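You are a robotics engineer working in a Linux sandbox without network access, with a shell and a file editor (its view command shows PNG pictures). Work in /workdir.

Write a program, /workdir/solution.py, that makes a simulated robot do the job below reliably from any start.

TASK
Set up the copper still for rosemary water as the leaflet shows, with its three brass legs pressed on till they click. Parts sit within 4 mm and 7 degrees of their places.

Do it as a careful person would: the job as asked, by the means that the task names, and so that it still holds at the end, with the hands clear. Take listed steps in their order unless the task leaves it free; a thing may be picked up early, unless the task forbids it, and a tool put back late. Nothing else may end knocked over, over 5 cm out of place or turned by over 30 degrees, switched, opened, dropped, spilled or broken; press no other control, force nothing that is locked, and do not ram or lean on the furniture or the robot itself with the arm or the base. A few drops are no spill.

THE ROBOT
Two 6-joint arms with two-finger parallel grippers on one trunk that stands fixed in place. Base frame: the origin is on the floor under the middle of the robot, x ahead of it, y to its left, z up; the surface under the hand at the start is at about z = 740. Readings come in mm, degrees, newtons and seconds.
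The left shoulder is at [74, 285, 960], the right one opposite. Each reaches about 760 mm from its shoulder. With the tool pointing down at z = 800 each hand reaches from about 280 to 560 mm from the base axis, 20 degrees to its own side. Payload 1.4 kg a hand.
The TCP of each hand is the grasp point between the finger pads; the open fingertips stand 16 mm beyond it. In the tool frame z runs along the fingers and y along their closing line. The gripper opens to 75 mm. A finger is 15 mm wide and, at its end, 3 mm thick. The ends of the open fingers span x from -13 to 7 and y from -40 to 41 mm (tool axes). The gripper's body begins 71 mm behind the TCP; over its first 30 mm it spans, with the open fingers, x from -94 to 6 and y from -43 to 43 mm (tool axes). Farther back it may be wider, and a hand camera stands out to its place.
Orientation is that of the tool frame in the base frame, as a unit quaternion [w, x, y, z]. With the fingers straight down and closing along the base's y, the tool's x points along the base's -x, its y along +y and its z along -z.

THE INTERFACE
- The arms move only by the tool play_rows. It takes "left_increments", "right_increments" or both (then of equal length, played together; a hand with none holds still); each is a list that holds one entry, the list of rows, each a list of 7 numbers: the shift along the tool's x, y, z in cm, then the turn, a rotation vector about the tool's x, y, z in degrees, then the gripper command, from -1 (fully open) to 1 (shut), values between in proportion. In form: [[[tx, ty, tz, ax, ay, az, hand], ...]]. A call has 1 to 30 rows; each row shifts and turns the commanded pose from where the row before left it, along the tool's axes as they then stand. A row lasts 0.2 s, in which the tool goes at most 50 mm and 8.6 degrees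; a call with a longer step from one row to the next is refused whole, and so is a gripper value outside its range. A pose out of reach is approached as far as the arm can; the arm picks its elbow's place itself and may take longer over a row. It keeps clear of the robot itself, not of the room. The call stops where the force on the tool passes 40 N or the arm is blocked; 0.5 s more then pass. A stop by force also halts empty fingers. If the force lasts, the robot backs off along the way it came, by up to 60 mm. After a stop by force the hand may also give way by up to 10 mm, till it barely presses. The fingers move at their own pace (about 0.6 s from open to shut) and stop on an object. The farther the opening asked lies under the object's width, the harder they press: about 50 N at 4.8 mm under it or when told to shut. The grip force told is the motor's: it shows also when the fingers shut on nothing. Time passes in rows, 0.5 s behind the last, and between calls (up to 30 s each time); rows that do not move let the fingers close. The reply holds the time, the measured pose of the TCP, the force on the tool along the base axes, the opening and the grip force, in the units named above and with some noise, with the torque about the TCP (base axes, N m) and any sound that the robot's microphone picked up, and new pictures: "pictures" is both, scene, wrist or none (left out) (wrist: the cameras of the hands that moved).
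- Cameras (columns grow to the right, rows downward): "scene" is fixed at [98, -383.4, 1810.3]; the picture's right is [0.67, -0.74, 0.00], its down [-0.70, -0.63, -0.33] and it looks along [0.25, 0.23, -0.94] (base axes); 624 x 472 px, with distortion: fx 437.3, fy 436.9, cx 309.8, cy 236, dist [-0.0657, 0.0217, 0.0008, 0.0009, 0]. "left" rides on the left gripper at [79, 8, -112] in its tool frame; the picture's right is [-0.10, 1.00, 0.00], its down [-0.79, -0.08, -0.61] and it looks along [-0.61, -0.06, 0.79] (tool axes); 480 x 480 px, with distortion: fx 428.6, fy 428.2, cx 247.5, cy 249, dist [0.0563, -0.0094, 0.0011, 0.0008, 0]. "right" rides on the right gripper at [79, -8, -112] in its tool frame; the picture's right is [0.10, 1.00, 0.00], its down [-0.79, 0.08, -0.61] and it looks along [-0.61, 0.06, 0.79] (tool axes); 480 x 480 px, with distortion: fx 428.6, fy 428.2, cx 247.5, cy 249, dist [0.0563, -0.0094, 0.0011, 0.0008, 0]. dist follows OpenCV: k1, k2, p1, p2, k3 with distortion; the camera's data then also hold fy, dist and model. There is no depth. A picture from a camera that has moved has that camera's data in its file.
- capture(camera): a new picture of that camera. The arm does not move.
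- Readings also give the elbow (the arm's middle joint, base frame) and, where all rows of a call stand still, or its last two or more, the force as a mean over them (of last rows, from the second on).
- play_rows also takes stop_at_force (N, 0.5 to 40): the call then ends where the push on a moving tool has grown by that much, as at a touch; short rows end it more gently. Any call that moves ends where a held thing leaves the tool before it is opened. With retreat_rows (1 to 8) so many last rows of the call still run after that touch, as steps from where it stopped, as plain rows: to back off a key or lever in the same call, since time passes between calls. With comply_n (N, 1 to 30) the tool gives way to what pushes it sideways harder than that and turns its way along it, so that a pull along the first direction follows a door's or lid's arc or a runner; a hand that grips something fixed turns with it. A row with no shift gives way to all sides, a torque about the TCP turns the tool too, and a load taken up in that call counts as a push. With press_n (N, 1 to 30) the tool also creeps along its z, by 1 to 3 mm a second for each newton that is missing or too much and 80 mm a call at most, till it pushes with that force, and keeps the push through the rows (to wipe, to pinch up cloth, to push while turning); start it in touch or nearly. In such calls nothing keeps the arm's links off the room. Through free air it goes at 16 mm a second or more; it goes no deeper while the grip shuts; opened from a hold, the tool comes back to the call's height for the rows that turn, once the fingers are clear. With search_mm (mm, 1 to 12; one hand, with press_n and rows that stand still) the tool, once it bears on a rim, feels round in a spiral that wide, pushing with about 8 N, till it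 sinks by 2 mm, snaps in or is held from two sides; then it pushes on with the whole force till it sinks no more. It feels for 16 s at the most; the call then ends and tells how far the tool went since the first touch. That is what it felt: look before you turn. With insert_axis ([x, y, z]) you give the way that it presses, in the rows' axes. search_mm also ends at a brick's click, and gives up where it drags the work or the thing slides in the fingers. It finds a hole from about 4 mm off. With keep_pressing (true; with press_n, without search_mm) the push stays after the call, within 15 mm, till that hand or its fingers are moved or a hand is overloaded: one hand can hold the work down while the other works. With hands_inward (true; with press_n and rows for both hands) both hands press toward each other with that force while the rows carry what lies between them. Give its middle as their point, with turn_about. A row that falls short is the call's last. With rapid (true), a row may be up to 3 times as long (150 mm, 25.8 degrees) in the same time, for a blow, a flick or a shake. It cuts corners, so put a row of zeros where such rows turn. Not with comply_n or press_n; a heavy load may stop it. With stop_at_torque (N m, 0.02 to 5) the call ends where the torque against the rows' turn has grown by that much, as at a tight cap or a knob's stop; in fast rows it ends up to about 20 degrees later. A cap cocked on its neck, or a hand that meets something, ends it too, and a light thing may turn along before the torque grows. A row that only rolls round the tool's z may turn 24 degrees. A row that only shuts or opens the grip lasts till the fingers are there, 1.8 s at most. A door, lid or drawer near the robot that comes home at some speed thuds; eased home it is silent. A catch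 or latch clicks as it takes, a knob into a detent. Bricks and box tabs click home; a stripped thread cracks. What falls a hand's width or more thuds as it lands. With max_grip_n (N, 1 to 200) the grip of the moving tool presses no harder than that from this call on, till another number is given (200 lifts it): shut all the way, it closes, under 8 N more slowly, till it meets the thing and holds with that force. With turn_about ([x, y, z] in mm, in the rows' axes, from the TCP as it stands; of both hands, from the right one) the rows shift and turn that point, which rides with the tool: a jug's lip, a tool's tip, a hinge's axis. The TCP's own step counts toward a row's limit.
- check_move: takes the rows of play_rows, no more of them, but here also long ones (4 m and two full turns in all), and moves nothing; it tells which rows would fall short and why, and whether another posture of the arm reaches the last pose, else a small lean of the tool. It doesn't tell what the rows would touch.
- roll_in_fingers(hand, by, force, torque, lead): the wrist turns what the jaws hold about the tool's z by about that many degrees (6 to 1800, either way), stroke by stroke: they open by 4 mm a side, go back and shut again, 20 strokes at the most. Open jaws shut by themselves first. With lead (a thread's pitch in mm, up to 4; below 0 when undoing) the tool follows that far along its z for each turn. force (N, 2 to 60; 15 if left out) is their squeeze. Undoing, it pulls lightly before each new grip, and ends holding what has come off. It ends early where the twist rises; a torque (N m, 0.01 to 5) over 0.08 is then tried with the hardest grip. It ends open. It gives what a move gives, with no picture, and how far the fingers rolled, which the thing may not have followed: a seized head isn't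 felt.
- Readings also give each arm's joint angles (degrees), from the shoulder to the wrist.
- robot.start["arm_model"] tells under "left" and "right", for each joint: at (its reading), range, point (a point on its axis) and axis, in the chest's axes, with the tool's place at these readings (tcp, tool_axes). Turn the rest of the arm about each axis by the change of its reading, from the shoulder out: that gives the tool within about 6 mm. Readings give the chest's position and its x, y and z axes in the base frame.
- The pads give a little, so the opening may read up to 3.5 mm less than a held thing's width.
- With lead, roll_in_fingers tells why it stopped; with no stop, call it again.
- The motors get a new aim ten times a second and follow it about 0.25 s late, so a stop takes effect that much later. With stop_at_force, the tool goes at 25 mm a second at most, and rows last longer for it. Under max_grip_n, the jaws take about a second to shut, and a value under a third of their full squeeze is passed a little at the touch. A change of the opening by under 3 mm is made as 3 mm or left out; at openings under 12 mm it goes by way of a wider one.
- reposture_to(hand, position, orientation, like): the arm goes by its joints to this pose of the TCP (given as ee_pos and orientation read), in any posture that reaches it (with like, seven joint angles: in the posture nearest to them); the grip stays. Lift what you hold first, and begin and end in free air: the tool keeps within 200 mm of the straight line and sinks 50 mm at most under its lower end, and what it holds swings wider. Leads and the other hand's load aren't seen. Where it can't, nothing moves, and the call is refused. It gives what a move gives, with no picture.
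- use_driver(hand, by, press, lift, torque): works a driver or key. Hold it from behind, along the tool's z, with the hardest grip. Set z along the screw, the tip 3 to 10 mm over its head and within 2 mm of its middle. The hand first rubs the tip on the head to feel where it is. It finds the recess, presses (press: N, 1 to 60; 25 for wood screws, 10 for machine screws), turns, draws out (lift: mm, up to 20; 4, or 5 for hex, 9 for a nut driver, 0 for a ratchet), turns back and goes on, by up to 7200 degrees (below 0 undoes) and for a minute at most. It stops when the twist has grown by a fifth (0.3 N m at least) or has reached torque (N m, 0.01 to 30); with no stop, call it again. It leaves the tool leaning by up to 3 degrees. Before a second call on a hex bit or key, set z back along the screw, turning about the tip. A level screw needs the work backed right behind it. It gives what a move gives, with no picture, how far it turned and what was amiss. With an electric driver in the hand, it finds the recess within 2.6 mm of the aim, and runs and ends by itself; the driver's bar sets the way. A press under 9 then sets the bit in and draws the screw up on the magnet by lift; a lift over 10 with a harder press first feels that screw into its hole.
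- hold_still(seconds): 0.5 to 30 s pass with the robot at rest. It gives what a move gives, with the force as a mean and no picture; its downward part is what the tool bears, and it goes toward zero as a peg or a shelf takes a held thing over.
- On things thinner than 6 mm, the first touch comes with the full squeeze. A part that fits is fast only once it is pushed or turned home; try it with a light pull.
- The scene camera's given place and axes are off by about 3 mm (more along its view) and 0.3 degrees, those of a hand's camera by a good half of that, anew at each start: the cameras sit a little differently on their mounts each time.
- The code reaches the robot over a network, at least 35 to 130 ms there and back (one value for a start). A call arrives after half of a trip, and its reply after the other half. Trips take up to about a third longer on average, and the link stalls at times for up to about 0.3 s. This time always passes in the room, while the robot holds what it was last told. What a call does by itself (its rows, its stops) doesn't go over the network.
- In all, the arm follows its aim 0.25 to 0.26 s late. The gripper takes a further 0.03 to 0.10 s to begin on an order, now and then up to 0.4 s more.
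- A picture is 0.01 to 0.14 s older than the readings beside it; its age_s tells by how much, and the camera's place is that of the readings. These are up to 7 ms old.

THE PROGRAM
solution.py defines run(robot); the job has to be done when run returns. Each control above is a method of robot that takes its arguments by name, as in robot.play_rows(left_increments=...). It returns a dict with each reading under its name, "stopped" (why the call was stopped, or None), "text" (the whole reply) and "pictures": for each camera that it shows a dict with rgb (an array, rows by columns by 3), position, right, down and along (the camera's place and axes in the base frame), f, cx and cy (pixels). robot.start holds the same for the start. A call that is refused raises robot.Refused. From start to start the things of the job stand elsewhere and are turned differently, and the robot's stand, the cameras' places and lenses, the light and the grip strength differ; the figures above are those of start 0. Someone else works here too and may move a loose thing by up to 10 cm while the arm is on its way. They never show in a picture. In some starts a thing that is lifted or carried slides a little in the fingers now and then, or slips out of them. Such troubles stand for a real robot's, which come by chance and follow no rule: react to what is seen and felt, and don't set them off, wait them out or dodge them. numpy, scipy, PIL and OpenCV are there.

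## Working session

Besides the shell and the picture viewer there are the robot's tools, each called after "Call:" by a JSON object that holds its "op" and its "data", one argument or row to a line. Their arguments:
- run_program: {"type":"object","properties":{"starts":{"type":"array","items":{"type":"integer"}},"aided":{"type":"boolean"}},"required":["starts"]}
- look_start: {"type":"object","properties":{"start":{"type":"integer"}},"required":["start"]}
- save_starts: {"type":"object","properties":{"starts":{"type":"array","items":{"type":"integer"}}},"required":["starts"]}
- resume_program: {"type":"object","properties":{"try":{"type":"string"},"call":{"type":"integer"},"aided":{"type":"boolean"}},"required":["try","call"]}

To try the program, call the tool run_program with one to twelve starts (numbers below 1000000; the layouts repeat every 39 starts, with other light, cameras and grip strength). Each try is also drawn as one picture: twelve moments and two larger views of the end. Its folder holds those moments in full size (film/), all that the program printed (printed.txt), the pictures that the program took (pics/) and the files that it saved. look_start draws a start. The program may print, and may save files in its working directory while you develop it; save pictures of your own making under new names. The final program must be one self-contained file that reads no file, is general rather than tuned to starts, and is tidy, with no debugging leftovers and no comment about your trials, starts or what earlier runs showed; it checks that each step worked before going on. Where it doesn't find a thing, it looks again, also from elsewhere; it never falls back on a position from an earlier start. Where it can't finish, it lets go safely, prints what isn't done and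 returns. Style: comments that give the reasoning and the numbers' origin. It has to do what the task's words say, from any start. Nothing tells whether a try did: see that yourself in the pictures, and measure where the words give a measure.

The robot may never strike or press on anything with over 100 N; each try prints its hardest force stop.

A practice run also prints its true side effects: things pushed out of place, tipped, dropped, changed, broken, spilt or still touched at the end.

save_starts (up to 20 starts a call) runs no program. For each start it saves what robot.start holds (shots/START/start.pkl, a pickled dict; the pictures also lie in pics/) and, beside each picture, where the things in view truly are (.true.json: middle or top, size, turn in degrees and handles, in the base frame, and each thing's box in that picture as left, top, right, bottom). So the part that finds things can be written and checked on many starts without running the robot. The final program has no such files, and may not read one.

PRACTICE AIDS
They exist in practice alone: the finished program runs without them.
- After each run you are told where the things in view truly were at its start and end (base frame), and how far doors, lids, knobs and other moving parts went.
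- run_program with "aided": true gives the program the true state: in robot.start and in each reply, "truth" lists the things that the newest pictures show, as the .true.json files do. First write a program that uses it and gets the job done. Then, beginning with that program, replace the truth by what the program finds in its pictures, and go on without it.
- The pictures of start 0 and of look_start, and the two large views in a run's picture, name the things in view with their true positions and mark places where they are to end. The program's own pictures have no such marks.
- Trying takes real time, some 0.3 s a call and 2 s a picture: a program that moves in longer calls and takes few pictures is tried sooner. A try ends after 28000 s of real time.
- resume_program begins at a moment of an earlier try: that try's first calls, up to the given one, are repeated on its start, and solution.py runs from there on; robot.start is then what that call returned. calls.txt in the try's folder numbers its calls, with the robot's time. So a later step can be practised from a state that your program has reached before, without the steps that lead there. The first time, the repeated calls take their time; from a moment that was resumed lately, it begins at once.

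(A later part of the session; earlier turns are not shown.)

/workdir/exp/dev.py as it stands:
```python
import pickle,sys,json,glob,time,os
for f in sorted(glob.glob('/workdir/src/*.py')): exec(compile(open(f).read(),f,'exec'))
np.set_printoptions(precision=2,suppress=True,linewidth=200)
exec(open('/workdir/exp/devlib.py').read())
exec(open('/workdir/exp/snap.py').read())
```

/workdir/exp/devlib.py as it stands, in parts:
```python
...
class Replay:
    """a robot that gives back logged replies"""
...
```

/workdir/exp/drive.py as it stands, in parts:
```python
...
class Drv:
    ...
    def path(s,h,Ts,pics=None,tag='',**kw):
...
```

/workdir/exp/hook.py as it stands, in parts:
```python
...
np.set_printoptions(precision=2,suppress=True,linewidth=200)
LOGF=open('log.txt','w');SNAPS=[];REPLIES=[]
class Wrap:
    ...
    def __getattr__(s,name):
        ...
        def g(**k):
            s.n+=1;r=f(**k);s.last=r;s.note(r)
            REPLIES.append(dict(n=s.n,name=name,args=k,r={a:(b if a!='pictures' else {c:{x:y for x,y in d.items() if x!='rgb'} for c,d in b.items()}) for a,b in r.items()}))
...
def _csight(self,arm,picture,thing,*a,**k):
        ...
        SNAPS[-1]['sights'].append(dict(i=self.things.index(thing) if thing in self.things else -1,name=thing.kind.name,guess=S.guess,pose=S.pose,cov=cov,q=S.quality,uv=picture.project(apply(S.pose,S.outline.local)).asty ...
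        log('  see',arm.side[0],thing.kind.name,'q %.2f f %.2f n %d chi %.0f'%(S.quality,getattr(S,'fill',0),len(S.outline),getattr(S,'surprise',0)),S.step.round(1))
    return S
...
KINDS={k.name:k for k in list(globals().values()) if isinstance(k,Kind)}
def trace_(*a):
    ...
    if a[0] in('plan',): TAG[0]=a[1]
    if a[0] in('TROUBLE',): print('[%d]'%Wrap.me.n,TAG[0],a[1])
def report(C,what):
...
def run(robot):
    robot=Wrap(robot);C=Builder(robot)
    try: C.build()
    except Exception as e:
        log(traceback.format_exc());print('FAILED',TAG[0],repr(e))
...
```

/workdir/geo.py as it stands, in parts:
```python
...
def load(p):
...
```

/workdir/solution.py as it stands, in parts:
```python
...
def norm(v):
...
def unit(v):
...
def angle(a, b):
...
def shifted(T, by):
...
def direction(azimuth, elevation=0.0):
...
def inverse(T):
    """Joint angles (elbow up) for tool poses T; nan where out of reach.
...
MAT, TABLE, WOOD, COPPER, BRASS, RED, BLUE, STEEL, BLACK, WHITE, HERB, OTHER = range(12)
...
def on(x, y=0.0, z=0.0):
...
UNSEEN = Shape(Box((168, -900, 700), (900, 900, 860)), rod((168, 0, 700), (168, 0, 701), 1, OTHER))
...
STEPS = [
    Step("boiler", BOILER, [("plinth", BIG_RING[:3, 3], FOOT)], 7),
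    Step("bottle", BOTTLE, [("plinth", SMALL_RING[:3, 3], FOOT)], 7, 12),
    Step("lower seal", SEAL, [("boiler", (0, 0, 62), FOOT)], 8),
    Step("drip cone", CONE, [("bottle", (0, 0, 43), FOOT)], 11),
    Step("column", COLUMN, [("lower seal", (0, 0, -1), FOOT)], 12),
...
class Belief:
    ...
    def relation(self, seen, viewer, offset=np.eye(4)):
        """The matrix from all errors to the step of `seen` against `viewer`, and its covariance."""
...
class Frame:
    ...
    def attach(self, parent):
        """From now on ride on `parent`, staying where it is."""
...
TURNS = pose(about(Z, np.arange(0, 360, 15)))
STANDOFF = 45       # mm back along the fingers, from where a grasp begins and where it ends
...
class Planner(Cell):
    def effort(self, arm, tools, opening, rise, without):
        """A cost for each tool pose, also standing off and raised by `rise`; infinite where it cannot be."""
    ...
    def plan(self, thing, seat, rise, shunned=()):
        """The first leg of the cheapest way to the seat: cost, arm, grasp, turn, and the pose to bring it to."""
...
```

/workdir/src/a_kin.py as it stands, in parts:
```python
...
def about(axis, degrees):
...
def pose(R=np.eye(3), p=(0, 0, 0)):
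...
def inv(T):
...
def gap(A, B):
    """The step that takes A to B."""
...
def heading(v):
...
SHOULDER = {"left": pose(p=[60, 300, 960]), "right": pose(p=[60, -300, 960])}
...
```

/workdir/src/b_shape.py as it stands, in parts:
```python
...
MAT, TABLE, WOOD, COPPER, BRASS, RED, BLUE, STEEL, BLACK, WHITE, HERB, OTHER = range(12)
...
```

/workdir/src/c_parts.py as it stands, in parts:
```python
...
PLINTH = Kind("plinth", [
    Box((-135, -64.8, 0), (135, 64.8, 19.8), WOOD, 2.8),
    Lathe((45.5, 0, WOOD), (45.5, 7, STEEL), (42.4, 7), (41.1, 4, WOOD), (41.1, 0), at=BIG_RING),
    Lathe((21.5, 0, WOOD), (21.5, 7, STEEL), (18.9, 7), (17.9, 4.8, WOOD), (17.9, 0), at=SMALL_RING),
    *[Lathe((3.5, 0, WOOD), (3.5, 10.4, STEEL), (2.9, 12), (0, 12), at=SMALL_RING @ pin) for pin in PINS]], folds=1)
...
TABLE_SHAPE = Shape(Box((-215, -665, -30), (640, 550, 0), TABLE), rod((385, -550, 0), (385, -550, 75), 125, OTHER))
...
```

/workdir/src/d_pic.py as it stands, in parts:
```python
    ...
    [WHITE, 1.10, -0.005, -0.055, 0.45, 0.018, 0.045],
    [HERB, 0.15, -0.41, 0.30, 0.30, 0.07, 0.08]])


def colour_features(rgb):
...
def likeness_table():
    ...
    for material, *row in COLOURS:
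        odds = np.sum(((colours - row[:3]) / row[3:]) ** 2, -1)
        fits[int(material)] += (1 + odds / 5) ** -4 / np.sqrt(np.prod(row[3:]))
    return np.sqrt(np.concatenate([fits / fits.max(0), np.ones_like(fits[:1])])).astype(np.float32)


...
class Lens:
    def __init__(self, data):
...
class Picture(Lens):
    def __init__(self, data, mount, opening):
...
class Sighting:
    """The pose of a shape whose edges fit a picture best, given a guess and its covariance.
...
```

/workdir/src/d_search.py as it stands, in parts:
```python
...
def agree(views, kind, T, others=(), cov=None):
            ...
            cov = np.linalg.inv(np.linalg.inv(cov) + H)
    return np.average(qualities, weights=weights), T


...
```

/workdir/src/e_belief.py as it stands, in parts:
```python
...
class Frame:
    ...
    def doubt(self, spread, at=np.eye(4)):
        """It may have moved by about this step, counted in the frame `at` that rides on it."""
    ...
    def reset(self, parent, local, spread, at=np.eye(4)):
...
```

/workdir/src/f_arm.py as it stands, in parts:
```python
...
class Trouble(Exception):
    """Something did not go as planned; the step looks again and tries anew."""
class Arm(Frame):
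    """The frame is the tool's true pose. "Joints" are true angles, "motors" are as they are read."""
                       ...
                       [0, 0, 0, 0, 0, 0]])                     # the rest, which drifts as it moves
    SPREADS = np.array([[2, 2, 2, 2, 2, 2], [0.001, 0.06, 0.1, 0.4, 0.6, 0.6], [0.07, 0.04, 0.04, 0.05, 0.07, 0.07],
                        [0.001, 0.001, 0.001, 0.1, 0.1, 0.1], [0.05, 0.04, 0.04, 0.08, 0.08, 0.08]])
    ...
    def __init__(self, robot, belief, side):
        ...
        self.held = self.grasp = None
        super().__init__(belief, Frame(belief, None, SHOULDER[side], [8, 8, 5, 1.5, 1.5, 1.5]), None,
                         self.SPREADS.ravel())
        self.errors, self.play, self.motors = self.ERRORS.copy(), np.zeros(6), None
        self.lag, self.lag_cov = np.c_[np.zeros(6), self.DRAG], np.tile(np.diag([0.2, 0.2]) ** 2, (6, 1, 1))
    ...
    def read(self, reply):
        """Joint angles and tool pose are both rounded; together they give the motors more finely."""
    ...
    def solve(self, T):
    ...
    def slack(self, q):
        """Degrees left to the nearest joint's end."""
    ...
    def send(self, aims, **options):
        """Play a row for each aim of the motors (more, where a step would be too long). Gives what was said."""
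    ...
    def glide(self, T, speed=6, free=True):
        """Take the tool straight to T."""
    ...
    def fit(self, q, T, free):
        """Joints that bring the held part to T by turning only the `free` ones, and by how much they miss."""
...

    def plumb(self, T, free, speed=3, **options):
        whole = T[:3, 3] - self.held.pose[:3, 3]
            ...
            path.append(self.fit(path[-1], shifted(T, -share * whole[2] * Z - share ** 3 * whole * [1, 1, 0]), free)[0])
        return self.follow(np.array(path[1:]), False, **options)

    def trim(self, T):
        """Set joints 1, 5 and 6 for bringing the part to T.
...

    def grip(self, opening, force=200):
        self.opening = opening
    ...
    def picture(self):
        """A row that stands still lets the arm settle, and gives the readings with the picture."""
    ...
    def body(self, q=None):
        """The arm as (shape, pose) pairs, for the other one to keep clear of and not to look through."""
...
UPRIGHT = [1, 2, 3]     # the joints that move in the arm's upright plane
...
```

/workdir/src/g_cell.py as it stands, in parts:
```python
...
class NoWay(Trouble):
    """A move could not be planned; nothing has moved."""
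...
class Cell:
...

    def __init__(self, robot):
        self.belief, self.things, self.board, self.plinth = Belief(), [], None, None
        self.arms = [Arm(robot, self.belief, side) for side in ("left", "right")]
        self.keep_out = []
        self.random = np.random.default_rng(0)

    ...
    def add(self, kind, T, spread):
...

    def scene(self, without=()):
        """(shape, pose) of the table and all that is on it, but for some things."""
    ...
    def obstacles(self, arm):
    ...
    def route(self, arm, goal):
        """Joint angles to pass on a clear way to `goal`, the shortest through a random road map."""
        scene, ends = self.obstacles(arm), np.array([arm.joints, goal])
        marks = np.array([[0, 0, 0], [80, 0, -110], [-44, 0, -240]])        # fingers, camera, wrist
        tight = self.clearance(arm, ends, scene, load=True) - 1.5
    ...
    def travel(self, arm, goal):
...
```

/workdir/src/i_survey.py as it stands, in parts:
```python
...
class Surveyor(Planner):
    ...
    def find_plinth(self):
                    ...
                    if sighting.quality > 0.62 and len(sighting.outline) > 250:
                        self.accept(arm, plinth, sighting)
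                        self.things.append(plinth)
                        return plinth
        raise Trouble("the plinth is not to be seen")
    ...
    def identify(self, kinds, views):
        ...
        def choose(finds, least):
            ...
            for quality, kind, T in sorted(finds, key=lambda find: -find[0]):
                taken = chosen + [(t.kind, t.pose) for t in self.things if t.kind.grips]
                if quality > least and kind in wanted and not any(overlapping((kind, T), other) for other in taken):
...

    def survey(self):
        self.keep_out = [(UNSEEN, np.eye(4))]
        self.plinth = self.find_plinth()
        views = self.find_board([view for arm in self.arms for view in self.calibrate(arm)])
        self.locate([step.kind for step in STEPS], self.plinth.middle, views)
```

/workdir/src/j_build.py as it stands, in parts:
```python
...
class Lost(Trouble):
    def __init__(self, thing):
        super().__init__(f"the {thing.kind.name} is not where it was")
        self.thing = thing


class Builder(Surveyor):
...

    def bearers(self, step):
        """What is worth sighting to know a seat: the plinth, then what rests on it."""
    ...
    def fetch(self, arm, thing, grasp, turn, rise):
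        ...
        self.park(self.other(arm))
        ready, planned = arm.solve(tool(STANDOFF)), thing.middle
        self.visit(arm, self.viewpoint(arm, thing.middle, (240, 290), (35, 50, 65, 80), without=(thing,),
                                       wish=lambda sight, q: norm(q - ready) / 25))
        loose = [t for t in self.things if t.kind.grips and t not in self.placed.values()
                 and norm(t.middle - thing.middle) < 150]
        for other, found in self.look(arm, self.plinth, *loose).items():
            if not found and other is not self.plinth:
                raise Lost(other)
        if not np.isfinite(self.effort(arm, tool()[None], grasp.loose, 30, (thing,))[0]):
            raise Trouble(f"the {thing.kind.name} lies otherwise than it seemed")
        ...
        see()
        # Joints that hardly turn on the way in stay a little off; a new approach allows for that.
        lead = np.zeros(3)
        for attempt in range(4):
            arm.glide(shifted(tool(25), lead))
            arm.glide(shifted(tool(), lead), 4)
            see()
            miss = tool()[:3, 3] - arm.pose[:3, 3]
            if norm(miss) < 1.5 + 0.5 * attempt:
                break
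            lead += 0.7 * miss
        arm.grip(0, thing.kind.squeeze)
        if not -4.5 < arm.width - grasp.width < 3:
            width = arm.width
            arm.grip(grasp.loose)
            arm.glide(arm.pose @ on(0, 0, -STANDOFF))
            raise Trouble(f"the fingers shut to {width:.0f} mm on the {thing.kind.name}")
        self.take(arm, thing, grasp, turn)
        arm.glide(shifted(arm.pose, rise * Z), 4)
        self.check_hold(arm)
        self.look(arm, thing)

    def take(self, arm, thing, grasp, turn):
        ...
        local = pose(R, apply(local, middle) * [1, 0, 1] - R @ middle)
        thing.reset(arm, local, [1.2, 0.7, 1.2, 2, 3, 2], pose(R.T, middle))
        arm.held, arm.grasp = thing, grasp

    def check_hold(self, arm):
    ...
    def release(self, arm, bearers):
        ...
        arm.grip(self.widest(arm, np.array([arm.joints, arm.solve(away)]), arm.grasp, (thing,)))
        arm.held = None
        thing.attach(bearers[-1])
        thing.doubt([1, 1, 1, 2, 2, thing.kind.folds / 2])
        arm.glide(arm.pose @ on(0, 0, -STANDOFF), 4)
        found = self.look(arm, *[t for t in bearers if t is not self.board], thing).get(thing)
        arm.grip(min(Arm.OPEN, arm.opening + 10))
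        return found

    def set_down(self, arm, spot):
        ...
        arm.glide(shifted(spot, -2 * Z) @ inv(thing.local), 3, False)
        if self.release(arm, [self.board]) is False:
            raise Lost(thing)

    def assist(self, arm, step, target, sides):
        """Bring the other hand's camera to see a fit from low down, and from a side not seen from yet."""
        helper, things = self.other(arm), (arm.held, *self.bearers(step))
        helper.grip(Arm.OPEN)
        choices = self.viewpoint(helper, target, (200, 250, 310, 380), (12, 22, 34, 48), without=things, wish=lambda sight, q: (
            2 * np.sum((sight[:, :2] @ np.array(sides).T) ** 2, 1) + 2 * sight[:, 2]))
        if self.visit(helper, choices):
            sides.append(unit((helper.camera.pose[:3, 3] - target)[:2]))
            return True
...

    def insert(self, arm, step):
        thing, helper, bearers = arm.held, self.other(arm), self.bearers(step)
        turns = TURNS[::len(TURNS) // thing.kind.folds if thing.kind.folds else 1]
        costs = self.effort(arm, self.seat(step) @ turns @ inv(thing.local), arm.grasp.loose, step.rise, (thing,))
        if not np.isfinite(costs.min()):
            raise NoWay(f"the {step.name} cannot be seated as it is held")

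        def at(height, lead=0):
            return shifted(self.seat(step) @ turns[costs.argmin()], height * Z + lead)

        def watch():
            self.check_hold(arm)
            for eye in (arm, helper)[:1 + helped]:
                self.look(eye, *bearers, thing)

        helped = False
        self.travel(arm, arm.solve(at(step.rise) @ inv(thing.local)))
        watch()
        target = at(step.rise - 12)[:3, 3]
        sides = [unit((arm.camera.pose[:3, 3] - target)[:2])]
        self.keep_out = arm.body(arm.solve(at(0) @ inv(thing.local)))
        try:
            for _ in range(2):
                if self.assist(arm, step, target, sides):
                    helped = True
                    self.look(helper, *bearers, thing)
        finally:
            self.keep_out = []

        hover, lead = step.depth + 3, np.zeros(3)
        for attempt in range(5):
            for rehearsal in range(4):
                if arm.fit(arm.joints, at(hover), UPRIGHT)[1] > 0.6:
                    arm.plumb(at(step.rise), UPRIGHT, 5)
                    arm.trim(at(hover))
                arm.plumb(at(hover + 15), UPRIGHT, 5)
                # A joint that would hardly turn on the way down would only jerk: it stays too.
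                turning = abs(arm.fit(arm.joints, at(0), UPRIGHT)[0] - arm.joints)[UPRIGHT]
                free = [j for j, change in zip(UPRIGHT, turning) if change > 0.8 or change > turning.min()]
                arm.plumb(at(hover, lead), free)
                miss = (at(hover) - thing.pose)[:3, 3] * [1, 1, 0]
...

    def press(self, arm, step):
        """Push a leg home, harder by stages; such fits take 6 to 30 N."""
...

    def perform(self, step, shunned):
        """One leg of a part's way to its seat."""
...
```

```bash
cd /workdir && python - <<'E'
import re
def sub(f,a,b):
    s=open(f).read();assert s.count(a)==1,(f,a,s.count(a));open(f,'w').write(s.replace(a,b))
sub('src/d_pic.py','''        odds = np.sum(((colours - row[:3]) / row[3:]) ** 2, -1)
        fits[int(material)] += (1 + odds / 5) ** -4 / np.sqrt(np.prod(row[3:]))
''','''        for shade, share in ((0, 1), (SHADE, 0.3 * (material != BLACK))):
            odds = np.sum(((colours - shade - row[:3]) / row[3:]) ** 2, -1)
            fits[int(material)] += share * (1 + odds / 5) ** -4 / np.sqrt(np.prod(row[3:]))
''')
sub('src/d_pic.py','''    [HERB, 0.15, -0.41, 0.30, 0.30, 0.07, 0.08]])
''','''    [HERB, 0.15, -0.41, 0.30, 0.30, 0.07, 0.08]])
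SHADE = np.array([-0.9, 0, 0.11])       # in the hand's shadow there is only the room's warmer light
''')
sub('src/f_arm.py','''np.array([[2, 2, 2, 2, 2, 2], [0.001''','''np.array([[0.6, 1, 1, 3, 2, 2.5], [0.001''')
sub('src/f_arm.py','''[8, 8, 5, 1.5, 1.5, 1.5]), None,
                         self.SPREADS.ravel())
''','''[4, 4, 4, 0.4, 1.2, 0.1]), None,
                         self.SPREADS.ravel())
        # The hand is off by degrees and yet only by millimetres: with each degree at joint 4 the
        # whole arm lies 4.7 mm farther ahead.
        tie = np.eye(len(belief.cov))
        tie[self.parent.slots[0], self.slots[3]] = 4.7
        belief.cov = tie @ belief.cov @ tie.T
''')
sub('src/i_survey.py','''                        self.accept(arm, plinth, sighting)
                        self.things.append(plinth)
''','''                        plinth.reset(None, pose(about(Z, heading(T[:3, 0])), T[:3, 3]), [300, 300, 0.3, 0.1, 0.1, 50])
                        self.accept(arm, plinth, sighting)
                        self.things.append(plinth)
''')
E
sed -i 's/plinth.reset(None, pose(about(Z, heading(T\[:3, 0\])), T\[:3, 3\]), \[300, 300, 0.3, 0.1, 0.1, 50\])/plinth.doubt([300, 300, 0, 0, 0, 50])       # the guess came from this same picture/' src/i_survey.py
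cat > exp/replay.py <<'E'
# replays readings and the plinth sightings of a run's calibration through the current filter
exec(open('/workdir/exp/dev.py').read())
run=sys.argv[1];L=load(run);S={s['n']:s for s in L['snaps']}
start=pickle.load(open('/workdir/shots/%d/start.pkl'%(int(run.split('start')[1])%39),'rb'))
rb=Replay(start);C=Builder(rb);P=None
u=[t for t in L['truth'] if t['name']=='still plinth'][0]
for r in L['replies']:
    if r['n']>60: break
    for a in C.arms:
        if a.side+'_increments' in r['args']: a.read(r['r'])
    if r['n'] in S:
        s=S[r['n']];a=C.arms[s['side']=='right'];g=[g for g in s['sights'] if g.get('taken')]
        if not g: continue
        p=picture(s)
        if P is None:
            T=a.camera.pose@g[0]['guess'];T=pose(about(Z,heading(T[:3,0])),np.r_[T[:2,3],748]);P=C.plinth=C.add(PLINTH,T,[20,20,.3,.1,.1,5])
            G=C.sight(a,p,P);P.doubt([300,300,0,0,0,50])
        else: G=C.sight(a,p,P)
        C.accept(a,P,G);print(r['n'],a.side,round(G.quality,2),round(G.surprise),(P.pose[:3,3]-u['centre'])[:2].round(1),round(heading(P.pose[:3,0])-u['yaw'],1),a.errors[0].round(1),gap(SHOULDER[a.side],a.parent.pose).round(1))
E
OMP_NUM_THREADS=1 python exp/replay.py 014_start15; cat exp/t_search.py
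```

```text
6 left 0.72 23 [1.1 5.1] 1.8 [ 0.  -0.2 -0.1  0.4 -0.9  0.3] [ 1.7  0.   0.6  0.  -0.5  0. ]
9 left 0.78 1 [0.8 5.2] 2.1 [ 0.2 -0.2 -0.1  0.4 -0.5  0.2] [ 2.1 -1.   0.8  0.1 -0.9  0. ]
12 left 0.71 2 [-1.3  4.5] 1.2 [0.2 0.  0.1 0.4 0.  0.9] [ 1.9 -1.1  0.3  0.1 -1.5  0. ]
14 left 0.7 2 [0.7 4.6] 0.9 [0.3 0.1 0.1 0.4 0.1 1.4] [ 2.5 -1.6 -0.7  0.  -1.6  0. ]
16 left 0.77 3 [3.3 4.6] 0.8 [ 0.5  0.2  0.   0.4 -0.1  1.8] [ 3.2 -2.2 -1.5  0.1 -1.4  0. ]
18 left 0.75 3 [3.4 3.5] 0.7 [ 0.6  0.3 -0.   0.4 -0.1  1.9] [ 2.5 -3.  -1.   0.1 -1.3  0. ]
20 left 0.77 1 [3.3 3.7] 0.7 [ 0.6  0.3  0.   0.4 -0.1  1.9] [ 2.5 -2.8 -0.7  0.1 -1.2  0. ]
24 right 0.79 3 [2.2 3.9] 0.7 [-0.1 -0.2 -0.3  1.6 -1.8 -2.2] [ 8.5 -1.   0.5  0.1 -0.  -0. ]
27 right 0.81 2 [1.5 4. ] 0.7 [-0.2 -0.2 -0.3  1.8 -2.2 -2.3] [10.3 -0.9 -0.6 -0.  -0.4 -0. ]
29 right 0.77 1 [1.6 4.2] 0.7 [-0.2  0.1 -0.5  1.6 -2.1 -2.3] [ 9.4 -1.3  0.8 -0.  -0.3 -0. ]
31 right 0.74 4 [1.1 4. ] 0.6 [-0.2  0.7 -0.4  1.6 -2.4 -2.1] [ 9.7 -1.7 -0.5  0.  -1.2 -0. ]
33 right 0.73 2 [1.1 3.9] 0.6 [-0.   0.8 -0.4  1.6 -2.3 -1.9] [ 9.8 -2.2 -0.8 -0.  -1.2 -0. ]
35 right 0.74 0 [0.8 3.7] 0.5 [-0.   0.7 -0.3  1.5 -2.3 -1.9] [ 9.7 -2.2 -0.8 -0.  -1.2 -0. ]
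48 left 0.76 1 [0.8 3.7] 0.5 [ 0.4  0.1 -0.1  0.3 -0.1  1.8] [ 1.4 -1.5 -0.7  0.1 -1.2  0. ]
58 left 0.7 1 [1.  3.6] 0.6 [ 0.4  0.2 -0.1  0.3 -0.1  1.8] [ 1.  -1.5 -0.2  0.2 -1.1  0. ]
60 left 0.72 4 [1.3 3.4] 0.6 [ 0.4  0.2 -0.2  0.3 -0.2  1.9] [ 1.  -2.2 -0.4  0.1 -1.1  0. ]
exec(open('/workdir/exp/col1.py').read().split("if __name__")[0])
def views_of(L,board,plinth):
    sc=[(BOARD.shape,board),(TABLE_SHAPE,board),(AROUND,board),(STAND,np.eye(4)),(PLINTH.shape,plinth)]
    return [View(picture(s),s['cam'],sc) for s in L['snaps'] if s['tag']=='raster']
if __name__=='__main__':
  for r in sys.argv[1].split(','):
    L=load('013_start'+r);th=things_of(L);board=[T for k,T,_ in th if k is BOARD][0];plinth=[T for k,T,_ in th if k is PLINTH][0]
    t0=time.time();V=views_of(L,board,plinth);print('==',r,'views %.1f'%(time.time()-t0))
    floor=lambda p:748 if abs(p[0]-board[0,3])<160 and abs(p[1]-board[1,3])<400 else 740
    for k in (BOILER,BOTTLE,SEAL,CONE,COLUMN,BASKET,DOME,LEG,CRADLE,COOLER,COIL,PIPE,THERMOMETER):
        t0=time.time();F=search(V,k,floor);out=[]
        for q,T in sorted(F,key=lambda f:-f[0]):
            c=apply(T,k.shape.centre);t=min([t for t in L['truth'] if t['name'] in NAMES],key=lambda t:norm(c-t['centre']));d=norm(c-t['centre']);tilt=angle(T[:3,2],Z)
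            out.append('%.2f:%s'%(q,('OK %.0f T%.0f/%.0f'%(d,tilt,t['tilt']) if NAMES[t['name']]==k.name else NAMES[t['name']][:4]) if d<25 else '?'))
        print('%-12s %.1fs'%(k.name,time.time()-t0),'  '.join(out))
```

```bash
cd /workdir && (OMP_NUM_THREADS=1 python exp/t_search.py 35,7 > /tmp/a.txt & OMP_NUM_THREADS=1 python exp/t_search.py 27,14 > /tmp/b.txt; wait; paste -d'|' <(cut -c1-100 /tmp/a.txt) <(cut -c18-100 /tmp/b.txt)); cat > exp/resight.py <<'E'
exec(open('/workdir/exp/dev.py').read())
def resight(s,g,p=None,guess=None,cov=None):
    p=p or picture(s);cam=inv(s['cam'])
    others=[(KINDS[k].shape,cam@T) for i,(k,T) in enumerate(s['things']) if i!=g['i']]+[(TABLE_SHAPE,cam@T) for k,T in s['things'] if k=='board']
    return Sighting(p,KINDS[g['name']].shape,g['guess'] if guess is None else guess,g['cov'] if cov is None else cov,others)
if __name__=='__main__':
    L=load(sys.argv[1])
    for s in L['snaps']:
        if int(sys.argv[2])<=s['n']<=int(sys.argv[3]):
            for g in s['sights'][::-1]:
                if g['name'].startswith(sys.argv[4]):
                    S=resight(s,g);print(s['n'],s['side'][0],'old %.2f new %.2f edge %.2f fill %.2f'%(g['q'],S.quality,S.edge,S.fill),S.step.round(1));break
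E
OMP_NUM_THREADS=1 python exp/resight.py 014_start15 259 303 drip
```

```text
== 35 views 1.2|
boiler       1.2s 0.67:OK 3 T1/0  0.27:cool  0.26:cool  0.24:cool  0.24:cool| 0.70:OK 3 T0/0  0.24:cool  0.24:cool  0.11:dome  0.08:dome
bottle       2.2s 0.55:OK 1 T6/0  0.37:OK 13 T90/0  0.34:crad  0.30:?  0.22:?| 0.73:OK 1 T1/0  0.49:OK 14 T99/0  0.38:OK 12 T65/0  0.29:?  0.27:?
seal         0.1s 0.64:OK 0 T0/0| 0.64:OK 2 T1/0  0.62:OK 1 T0/0
drip cone    1.3s 0.62:OK 1 T66/66  0.42:OK 14 T78/66  0.31:OK 12 T5/66  0.24:ther  0.22:ther| 0.63:OK 2 T1/0  0.61:OK 18 T46/0  0.60:OK 19 T41/0  0.28:?
column       2.6s 0.40:cool  0.40:cool  0.31:cool  0.31:?  0.29:cool| 0.72:OK 1 T90/90  0.40:cool  0.33:cool  0.30:cool  0.21:boil
herb basket  2.0s 0.47:OK 0 T4/0| 0.56:OK 1 T0/0
dome         3.1s 0.70:OK 5 T15/15  0.38:OK 11 T67/15  0.37:OK 11 T59/15  0.29:cool  0.23:?| 0.78:OK 5 T18/17  0.34:OK 13 T105/17  0.33:OK 12 T72/17  0.31:cool  0.30:coil
leg          1.4s 0.73:OK 3 T1/0  0.68:OK 2 T0/0  0.28:?  0.25:?  0.22:?| 0.71:OK 1 T1/0  0.61:?  0.35:?  0.32:?  0.31:?
cradle       0.7s 0.68:OK 14 T1/0  0.68:OK 12 T1/0| 0.74:OK 1 T0/0  0.73:OK 12 T0/0
cooler       2.1s 0.70:OK 3 T0/0  0.45:OK 1 T89/0  0.42:OK 3 T88/0  0.41:OK 1 T84/0  0.30:OK 16 T88/| 0.74:OK 2 T0/0  0.50:OK 2 T98/0  0.37:boil  0.36:OK 2 T87/0  0.34:boil
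coil         2.1s 0.62:OK 2 T88/89  0.38:dome  0.27:colu  0.25:cool  0.21:dome| 0.56:OK 1 T1/0  0.43:dome  0.35:colu  0.25:colu  0.25:cool
pipe         2.8s 0.63:OK 1 T0/0  0.18:?  0.13:?  0.13:?  0.11:?| 0.73:OK 1 T1/0  0.14:?  0.13:?  0.10:?  0.09:drip
thermometer  3.7s 0.56:OK 5 T34/35  0.36:drip  0.36:OK 10 T4/35  0.36:drip  0.34:OK 9 T48/35| 0.62:drip  0.58:drip  0.57:drip  0.55:OK 1 T90/90  0.47:OK 16 T89/90
== 7 views 1.0|
boiler       0.8s 0.70:OK 2 T0/0  0.27:cool  0.26:cool  0.09:?| 0.66:OK 3 T1/0  0.23:cool  0.18:?  0.16:?  0.09:?
bottle       2.1s 0.71:OK 1 T1/0  0.46:OK 17 T98/0  0.45:OK 18 T111/0  0.40:OK 14 T75/0  0.38:OK 15 | 0.69:OK 1 T90/90  0.47:OK 18 T95/90  0.46:OK 14 T15/90  0.42:OK 19 T9/90  0.35:OK 
seal         0.3s 0.64:OK 1 T1/0  0.63:OK 1 T0/0| 0.64:OK 2 T0/0  0.58:OK 3 T2/0
drip cone    1.4s 0.67:OK 12 T33/0  0.66:OK 3 T1/0  0.55:OK 13 T44/0  0.34:OK 14 T71/0  0.32:ther| 0.77:OK 2 T1/0  0.69:OK 12 T46/0  0.61:OK 14 T46/0  0.61:OK 14 T45/0  0.51:OK 11 T
column       2.4s 0.64:OK 3 T90/90  0.49:OK 8 T90/90  0.39:cool  0.34:cool  0.29:?| 0.72:OK 2 T0/0  0.34:cool  0.29:OK 20 T73/0  0.24:boil  0.23:boil
herb basket  1.7s 0.50:OK 1 T0/0  0.28:OK 14 T89/0| 0.53:OK 1 T0/0  0.14:OK 12 T90/0
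dome         3.7s 0.64:OK 1 T124/125  0.49:colu  0.33:cool  0.31:OK 11 T5/125  0.29:OK 10 T65/125| 0.64:OK 3 T124/125  0.30:OK 4 T92/125  0.29:?  0.27:colu  0.23:?
leg          1.9s 0.77:OK 1 T1/0  0.75:OK 0 T1/0  0.24:?  0.22:?  0.19:?| 0.79:?  0.42:?  0.22:?  0.19:?  0.19:?
cradle       1.3s 0.65:OK 12 T0/0  0.44:OK 14 T1/0| 0.54:OK 13 T0/0
cooler       2.0s 0.69:OK 0 T15/15  0.62:OK 17 T14/15  0.47:OK 5 T103/15  0.44:OK 7 T76/15  0.41:boi| 0.74:OK 2 T8/9  0.39:OK 2 T100/9  0.37:colu  0.36:colu  0.31:boil
coil         2.3s 0.51:OK 2 T9/9  0.30:?  0.28:colu  0.19:dome  0.18:?| 0.69:OK 14 T4/0  0.30:?  0.29:?  0.22:colu  0.18:?
pipe         3.5s 0.66:OK 1 T0/0  0.23:?  0.19:?  0.11:?  0.08:?| 0.70:OK 1 T0/0  0.29:?  0.12:?  0.09:?  0.07:?
thermometer  3.0s 0.58:drip  0.50:drip  0.48:drip  0.48:drip  0.44:OK 5 T2/0| 0.63:OK 1 T3/0  0.62:OK 7 T11/0  0.61:drip  0.56:drip  0.49:drip
259 r old 0.74 new 0.77 edge 0.83 fill 0.93 [ 0.9  1.3  1.  -1.  -0.2  0.1]
262 r old 0.77 new 0.78 edge 0.83 fill 0.94 [ 0.1  0.1 -0.1 -0.1  0.1  0. ]
265 r old 0.69 new 0.71 edge 0.78 fill 0.92 [-0.2 -0.1 -0.1 -0.1  0.1 -0. ]
268 r old 0.62 new 0.66 edge 0.70 fill 0.94 [ 0.3 -0.1  0.3 -0.6 -0.3 -0. ]
271 r old 0.20 new 0.50 edge 0.76 fill 0.66 [-0.3 -0.5  0.2 -0.4  0.1 -0. ]
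274 l old 0.31 new 0.31 edge 0.58 fill 0.54 [ 1.7 -1.3 -0.1  1.3 -0.1  0. ]
277 l old 0.28 new 0.29 edge 0.58 fill 0.50 [ 1.9 -1.  -0.3  2.3  0.7  0. ]
280 r old 0.20 new 0.50 edge 0.75 fill 0.68 [-0.2 -0.3  0.1 -0.3  0.1 -0. ]
281 l old 0.21 new 0.22 edge 0.56 fill 0.40 [ 2.2 -1.4 -0.8  5.8  2.   0. ]
287 r old 0.21 new 0.53 edge 0.78 fill 0.68 [-0.  -0.3  0.1 -0.3 -0.1 -0. ]
288 l old 0.25 new 0.26 edge 0.57 fill 0.45 [ 2.4 -2.5 -1.3  5.7  3.7  0. ]
292 r old 0.21 new 0.52 edge 0.78 fill 0.67 [-0.3 -0.4  0.2 -0.4  0.2 -0. ]
293 l old 0.25 new 0.20 edge 0.46 fill 0.43 [-1.6 -2.9 -0.5 -4.5  4.3 -0. ]
296 r old 0.25 new 0.55 edge 0.79 fill 0.71 [0.4 0.1 1.5 0.1 0.4 0. ]
300 r old 0.36 new 0.50 edge 0.71 fill 0.70 [ 2.   1.1 -1.1 -1.   1.8  0. ]
303 r old 0.21 new 0.38 edge 0.59 fill 0.64 [-0.2 -0.3 -0.4 -0.2 -0.   0. ]
```

```bash
cd /workdir && python - <<'E'
def sub(f,a,b):
    s=open(f).read();assert s.count(a)==1,(f,a,s.count(a));open(f,'w').write(s.replace(a,b))
sub('src/d_pic.py','''    [HERB, 0.15''','''    [WHITE, 0.85, 0.010, 0.04, 0.35, 0.020, 0.05],      # its underside, lit by the table
    [HERB, 0.15''')
sub('src/d_search.py','''    return np.average(qualities, weights=weights), T
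''','''    # A bowl looks much alike from all sides, so tilts at which it could not rest count against a fit.
    askew = abs(angle(T[:3, 2], Z) - np.array([0, *kind.lies])).min()
    return np.average(qualities, weights=weights) * np.interp(askew, (5, 18, 35), (1, 0.95, 0.75)), T
''')
sub('src/g_cell.py','''        self.keep_out = []
        self.random''','''        self.placed, self.keep_out = {}, []
        self.random''')
sub('src/g_cell.py','''    def scene(self, without=()):''','''    def loose(self):
        return [thing for thing in self.things if thing.kind.grips and thing not in self.placed.values()]

    def scene(self, without=()):''')
sub('src/g_cell.py','''        scene, ends = self.obstacles(arm), np.array([arm.joints, goal])
''','''        if arm.slack(goal) < 0:
            raise NoWay(f"the {arm.side} arm does not reach")
        scene, ends = self.obstacles(arm), np.array([arm.joints, goal])
''')
sub('src/i_survey.py','''[(t.kind, t.pose) for t in self.things if t.kind.grips]''','''[(t.kind, t.pose) for t in self.loose()]''')
sub('src/i_survey.py','''    def survey(self):
''','''    def confirm(self, things):
        """Look at things from up to three sides. Gives those that should have shown and did not."""
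        failures = dict.fromkeys(things, 0)
        for thing in things:
            sides = [Z]
            while thing in failures and len(sides) < 4:
                arms = sorted(self.arms, key=lambda arm: norm(arm.parent.pose[:3, 3] - thing.middle))
                arm = next((arm for arm in arms if not arm.held), arms[0])
                self.park(self.other(arm))
                if not self.visit(arm, self.viewpoint(
                        arm, thing.middle, (240, 300, 380), (20, 35, 50, 65, 80), without=(thing,),
                        wish=lambda sight, q: -np.minimum(angle(sight[:, None], np.array(sides)).min(1), 45) / 15)):
                    break
                sides.append(unit(arm.camera.pose[:3, 3] - thing.middle))
                for other, found in self.look(arm, *dict.fromkeys([self.plinth, *failures])).items():
                    if other in failures:
                        failures[other] += 1
                        if found:
                            del failures[other]
        return [thing for thing, count in failures.items() if count]

    def follow_plinth(self):
        """It has been shifted, with all that is on it."""
        self.plinth.doubt([50, 50, 0, 0, 0, 15])
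        self.keep_out = [(UNSEEN, on(0, 0, 160))]
        try:
            for arm, aside in itertools.product(self.arms, (0, 80, -80)):
                if self.view(arm, self.plinth.middle + aside * Y) and self.belief.relation(self.plinth, self.board)[1][0, 0] < 25:
                    return
        finally:
            self.keep_out = []
        raise Trouble("the plinth is not to be seen")

    def survey(self):
''')
sub('src/i_survey.py','''        self.plinth = self.find_plinth()
''','''        self.plinth = self.placed["plinth"] = self.find_plinth()
''')
sub('src/f_arm.py','''    def grip(self, opening''','''    def load(self, thing, grasp=None):
        """A new weight in the hand shifts the lags, which have to be learnt again."""
        self.held, self.grasp = thing, grasp
        self.lag_cov[UPRIGHT] += np.diag([0.4, 0.1]) ** 2

    def grip(self, opening''')
sub('src/f_arm.py','''    def plumb(self, T, free, speed=3, **options):''','''    def plumb(self, T, free, speed=3, learn=False):''')
sub('src/f_arm.py','''np.array(path[1:]), False, **options)''','''np.array(path[1:]), learn)''')
s=open('src/j_build.py').read()
a=s.index('    def __init__(self, robot):');b=s.index('    def bearers(')
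s=s[:a]+s[b:]
open('src/j_build.py','w').write(s)
sub('src/j_build.py','''        loose = [t for t in self.things if t.kind.grips and t not in self.placed.values()
                 and norm(t.middle - thing.middle) < 150]
        for other, found in self.look(arm, self.plinth, *loose).items():
            if not found and other is not self.plinth:
                raise Lost(other)
''','''        near = [other for other in self.loose() if norm(other.middle - thing.middle) < 150]
        found = self.look(arm, self.plinth, *near)
        if doubtful := [other for other in near if found.get(other) is False and other not in self.vouched]:
            raise Lost(*doubtful)
''')
sub('src/j_build.py','''        ready, planned = arm.solve(tool(STANDOFF)), thing.middle
''','''        ready = arm.solve(tool(STANDOFF))
''')
sub('src/j_build.py','''    def __init__(self, thing):
        super().__init__(f"the {thing.kind.name} is not where it was")
        self.thing = thing
''','''    def __init__(self, *things):
        super().__init__(f"the {things[0].kind.name} is not where it was")
        self.things = things
''')
a=open('src/j_build.py').read();i=a.index('        # Joints that hardly turn on the way in');j=a.index('        self.take(arm, thing, grasp, turn)')
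a=a[:i]+'''        try:
            # Joints that hardly turn on the way in stay a little off; a new approach allows for that.
            lead = np.zeros(3)
            for attempt in range(4):
                arm.glide(shifted(tool(25), lead))
                arm.glide(shifted(tool(), lead), 4)
                see()
                miss = tool()[:3, 3] - arm.pose[:3, 3]
                trace_("reach", miss)
                if norm(miss) < 1.5 + 0.5 * attempt:
                    break
                lead += 0.7 * miss
            arm.grip(0, thing.kind.squeeze)
            if not -4.5 < arm.width - grasp.width < 3:
                raise Trouble(f"the fingers shut to {arm.width:.0f} mm on the {thing.kind.name}")
        except Trouble:
            arm.grip(max(arm.opening, grasp.loose))
            arm.glide(arm.pose @ on(0, 0, -STANDOFF))
            raise
'''+a[j:]
open('src/j_build.py','w').write(a)
sub('src/j_build.py','''        thing.reset(arm, local, [1.2, 0.7, 1.2, 2, 3, 2], pose(R.T, middle))
        arm.held, arm.grasp = thing, grasp
''','''        thing.home = thing.pose
        thing.reset(arm, local, [1.2, 0.7, 1.2, 2, 3, 2], pose(R.T, middle))
        arm.load(thing, grasp)
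''')
sub('src/j_build.py','''        arm.held = None
        thing.attach(bearers[-1])
''','''        arm.load(None)
        thing.attach(bearers[-1])
''')
sub('src/j_build.py','''        found = self.look(arm, *[t for t in bearers if t is not self.board], thing).get(thing)
        arm.grip(min(Arm.OPEN, arm.opening + 10))
        return found
''','''        if not self.look(arm, *[t for t in bearers if t is not self.board], thing).get(thing) and self.confirm([thing]):
            raise Lost(thing)
''')
sub('src/j_build.py','''        if self.release(arm, [self.board]) is False:
            raise Lost(thing)
''','''        self.release(arm, [self.board])

    def put_aside(self, arm):
        """Put the held part back where it was, or on a free spot."""
        thing = arm.held
        spots = np.concatenate([spot @ TURNS for spot in self.spots(thing)] + [thing.home[None]])
        costs = self.effort(arm, spots @ inv(thing.local), arm.grasp.loose, 30, (thing,))
        if not np.isfinite(costs.min()):
            raise NoWay(f"there is no room for the {thing.kind.name}")
        self.set_down(arm, spots[costs.argmin()])
''')
a=open('src/j_build.py').read();i=a.index('    def insert(self');j=a.index('    def press(self')
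a=a[:i]+'''    def insert(self, arm, step):
        thing, helper, bearers = arm.held, self.other(arm), self.bearers(step)
        turns = TURNS[::len(TURNS) // thing.kind.folds if thing.kind.folds else 1]
        costs = self.effort(arm, self.seat(step) @ turns @ inv(thing.local), arm.grasp.loose, step.rise, (thing,))
        if not np.isfinite(costs.min()):
            raise NoWay(f"the {step.name} cannot be seated as it is held")

        def at(height, lead=0):
            return shifted(self.seat(step) @ turns[costs.argmin()], height * Z + aside + lead)

        def watch(*eyes):
            self.check_hold(arm)
            for eye in eyes or (arm, helper)[:len(sides)]:
                for other, found in self.look(eye, *bearers, thing).items():
                    misses[other] = 0 if found else misses.get(other, 0) + 1
            if gone := [other for other in misses if misses[other] >= 4]:
                raise Lost(*gone)

        aside, misses = np.zeros(3), {}
        self.travel(arm, arm.solve(at(step.rise + 12) @ inv(thing.local)))
        arm.plumb(at(step.rise), UPRIGHT, learn=True)
        watch(arm)
        target = at(step.rise - 12)[:3, 3]
        sides = [unit((arm.camera.pose[:3, 3] - target)[:2])]
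        self.keep_out = arm.body(arm.solve(at(0) @ inv(thing.local)))
        try:
            for _ in range(2):
                if self.assist(arm, step, target, sides):
                    watch(helper)
        finally:
            self.keep_out = []

        hover, lead = step.depth + 3, np.zeros(3)
        for attempt in range(5):
            # After a miss, try round about: some holes are out of sight.
            aside = 0.8 * np.sqrt(max(attempt - 1, 0)) * direction(self.random.uniform(0, 360))
            for rehearsal in range(4):
                if arm.fit(arm.joints, at(hover), UPRIGHT)[1] > 0.6:
                    arm.plumb(at(step.rise), UPRIGHT, 5)
                    arm.trim(at(hover))
                arm.plumb(at(hover + 15), UPRIGHT, 5)
                # A joint that would hardly turn on the way down would only jerk: it stays too.
                turning = abs(arm.fit(arm.joints, at(0), UPRIGHT)[0] - arm.joints)[UPRIGHT]
                free = [j for j, change in zip(UPRIGHT, turning) if change > 0.8 or change > turning.min()]
                arm.plumb(at(hover, lead), free)
                miss = (at(hover) - thing.pose)[:3, 3] * [1, 1, 0]
                outward = direction(heading(at(0)[:3, 3] - arm.parent.pose[:3, 3]))
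                lead += 0.8 * outward * (outward @ miss)
                watch()
                trace_("hover", step.name, miss, outward @ miss, arm.fit(arm.joints, at(hover), UPRIGHT)[1], self.off_seat(thing, step), free)
                if arm.fit(arm.joints, at(hover), UPRIGHT)[1] < 0.7 + 0.15 * rehearsal and abs(outward @ miss) < 1.5:
                    break
            arm.plumb(at(hover + 15), free, 5)
            # First only into the mouth: should it stand on the rim, the push stays light.
            for height in (step.depth - 8, -2) if step.depth > 8 else (-2,):
                said = arm.plumb(at(height, lead), free)
                trace_("down", height, (thing.pose - at(0))[:3, 3], self.off_seat(thing, step), arm.force)
                if self.off_seat(thing, step)[1] > max(height, 0) + 3.5:
                    break
            watch()
            _, height, tilt = self.off_seat(thing, step)
            trace_("seen", (thing.pose - at(0))[:3, 3], self.off_seat(thing, step))
            if step.clicks and height < step.depth - 3:
                if "click" in said or self.press(arm, step):
                    return
            elif height < 2.5 and tilt < 5:
                return
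            arm.plumb(at(step.rise), UPRIGHT, 5)
            watch()
        raise Trouble(f"the {step.name} does not go in")

'''+a[j:]
i=a.index('    def perform(self')
a=a[:i]+'''    def sits(self, thing, step):
        """Well within the 4 mm and 7 degrees that are asked for."""
        beside, height, tilt = self.off_seat(thing, step)
        return beside < 3 and abs(height) < 2.5 and tilt < 5

    def perform(self, step, shunned):
        """One leg of a part's way to its seat."""
        loose = [thing for thing in self.loose() if thing.kind is step.kind]
        arm = next((arm for arm in self.arms if arm.held), None)
        if arm is None:
            if not loose:
                self.locate([step.kind], self.plinth.middle)
                raise Trouble(f"the {step.name} was missing")
            plans = []
            for thing in loose:
                if self.sits(thing, step) and not step.clicks:
                    self.placed[step.name] = thing
                    return
                with contextlib.suppress(NoWay):
                    plans.append((*self.plan(thing, self.seat(step), step.rise, shunned), thing))
            if not plans:
                raise NoWay(f"no hand can bring the {step.name} to its place")
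            _, arm, grasp, turn, spot, thing = min(plans, key=lambda plan: plan[0])
            shunned.append((arm, grasp))
            trace_("plan", step.name, _, arm.side, grasp.pitch, grasp.width, turn, spot is not None, thing.middle)
            self.fetch(arm, thing, grasp, turn, step.rise if self.off_seat(thing, step)[0] < 30 else 30)
            if spot is not None:
                return self.set_down(arm, spot)
        thing = arm.held
        if thing.kind is not step.kind:
            return self.put_aside(arm)
        try:
            self.insert(arm, step)
        except Trouble as trouble:
            beside, height, _ = self.off_seat(thing, step)
            if beside < 20 and height < step.rise - 5 and arm.width > 2.5:
                arm.glide(shifted(arm.pose, (step.rise - height) * Z), 4)
            if isinstance(trouble, NoWay):
                self.put_aside(arm)
            raise
        self.release(arm, self.bearers(step))
        trace_("released", step.name, self.off_seat(thing, step))
        if not self.sits(thing, step):
            raise Lost(thing)
        self.placed[step.name] = thing

    def recover(self, trouble):
        """Find out where things stand now."""
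        doubtful, lost = list(getattr(trouble, "things", ())), []
        for arm in self.arms:
            if arm.held:
                arm.send(inverse(arm.aim)[None].repeat(6, 0))       # the fingers need a second to shut on nothing
            if arm.held and arm.width < 2.5:
                thing = arm.held
                arm.load(None)
                arm.grip(arm.width + 20)
                self.things.remove(thing)
                lost.append(thing)
                doubtful += [other for other in self.things
                             if other.kind.grips and norm((other.middle - thing.middle)[:2]) < 150]
            elif arm.held in doubtful:
                doubtful.remove(arm.held)
                arm.held.doubt([8, 8, 8, 15, 15, 5 * arm.held.kind.folds], pose(p=arm.grasp.middle * Z))
        for thing in self.confirm(list(dict.fromkeys(doubtful))):
            if thing is self.plinth:
                self.follow_plinth()
            else:
                self.things.remove(thing)
                lost.append(thing)
        self.vouched = doubtful
        self.review()
        if lost and not any(arm.held for arm in self.arms):
            self.locate([thing.kind for thing in lost], lost[0].middle)

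    def review(self):
        """Take off the list what no longer sits in its place, and what rested on that."""
        for step in STEPS:
            thing = self.placed.get(step.name)
            if thing and not (thing in self.things and all(name in self.placed for name, _, _ in step.mates)
                              and self.sits(thing, step)):
                trace_("TROUBLE", f"review: {step.name}")
                del self.placed[step.name]

    def undone(self):
        return [step for step in STEPS if step.name not in self.placed]

    def build(self):
        self.survey()
        self.vouched, tried = [], {step: [] for step in STEPS}
        counts = dict.fromkeys(STEPS, 0)
        while self.undone():
            step = self.undone()[0]
            counts[step] += 1
            if counts[step] > TRIES:
                return
            try:
                self.perform(step, tried[step])
                if not self.undone():
                    raise Lost(*self.placed.values())
            except Trouble as trouble:
                trace_("TROUBLE", trouble)
                with contextlib.suppress(Trouble):
                    self.recover(trouble)

    def finish(self):
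        """Put down whatever is still held, and take the hands away."""
        for arm in self.arms:
            with contextlib.suppress(Trouble):
                if arm.held:
                    self.put_aside(arm)
        for arm in self.arms:
            with contextlib.suppress(Trouble):
                self.park(arm)


TRIES = 8
'''
open('src/j_build.py','w').write(a)
s=open('exp/hook.py').read()
s=s.replace("    try: C.build()\n","    try: C.build();C.finish();print('undone:',[s.name for s in C.undone()])\n")
s=s.replace("s.n+=1;r=f(**k)","s.n+=1\n            if s.n>CAP or len(TROUBLES)>TCAP: raise RuntimeError('dev cap')\n            r=f(**k)")
s=s.replace("LOGF=open","CAP=1600;TCAP=6;TROUBLES=[]\nLOGF=open").replace("print('[%d]'%Wrap.me.n,TAG[0],a[1])","TROUBLES.append(1);print('[%d]'%Wrap.me.n,TAG[0],a[1])")
s=s.replace("'q %.2f f %.2f n","'q %.2f e %.2f n").replace("getattr(S,'fill',0)","getattr(S,'edge',0)")
open('exp/hook.py','w').write(s)
E
OMP_NUM_THREADS=1 python exp/resight.py 014_start15 271 296 drip; exp/build.sh exp/hook.py; python -m pyflakes solution.py 2>/dev/null | head
```

```text
271 r old 0.20 new 0.82 edge 0.85 fill 0.96 [-0.3 -0.5  0.3 -0.5  0.1 -0. ]
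274 l old 0.31 new 0.58 edge 0.65 fill 0.90 [ 1.9 -1.5 -0.2  2.1  0.5  0. ]
277 l old 0.28 new 0.55 edge 0.62 fill 0.89 [-0.6  2.3  0.5  3.1 -1.4  0. ]
280 r old 0.20 new 0.78 edge 0.82 fill 0.95 [-0.2 -0.4  0.2 -0.3  0.  -0. ]
281 l old 0.21 new 0.57 edge 0.66 fill 0.86 [ 2.  -1.3 -0.8  5.8  2.1  0. ]
287 r old 0.21 new 0.80 edge 0.83 fill 0.96 [-0.1 -0.3  0.1 -0.3 -0.1 -0. ]
288 l old 0.25 new 0.57 edge 0.63 fill 0.90 [ 2.1 -2.1 -1.3  6.   3.7 -0. ]
292 r old 0.21 new 0.81 edge 0.85 fill 0.95 [-0.4 -0.4  0.3 -0.4  0.2 -0. ]
293 l old 0.25 new 0.46 edge 0.54 fill 0.85 [ 0.4 -4.7 -1.7 -0.9  5.8 -0. ]
296 r old 0.25 new 0.82 edge 0.87 fill 0.94 [0.4 0.  1.5 0.1 0.4 0. ]
2127 solution.py
```

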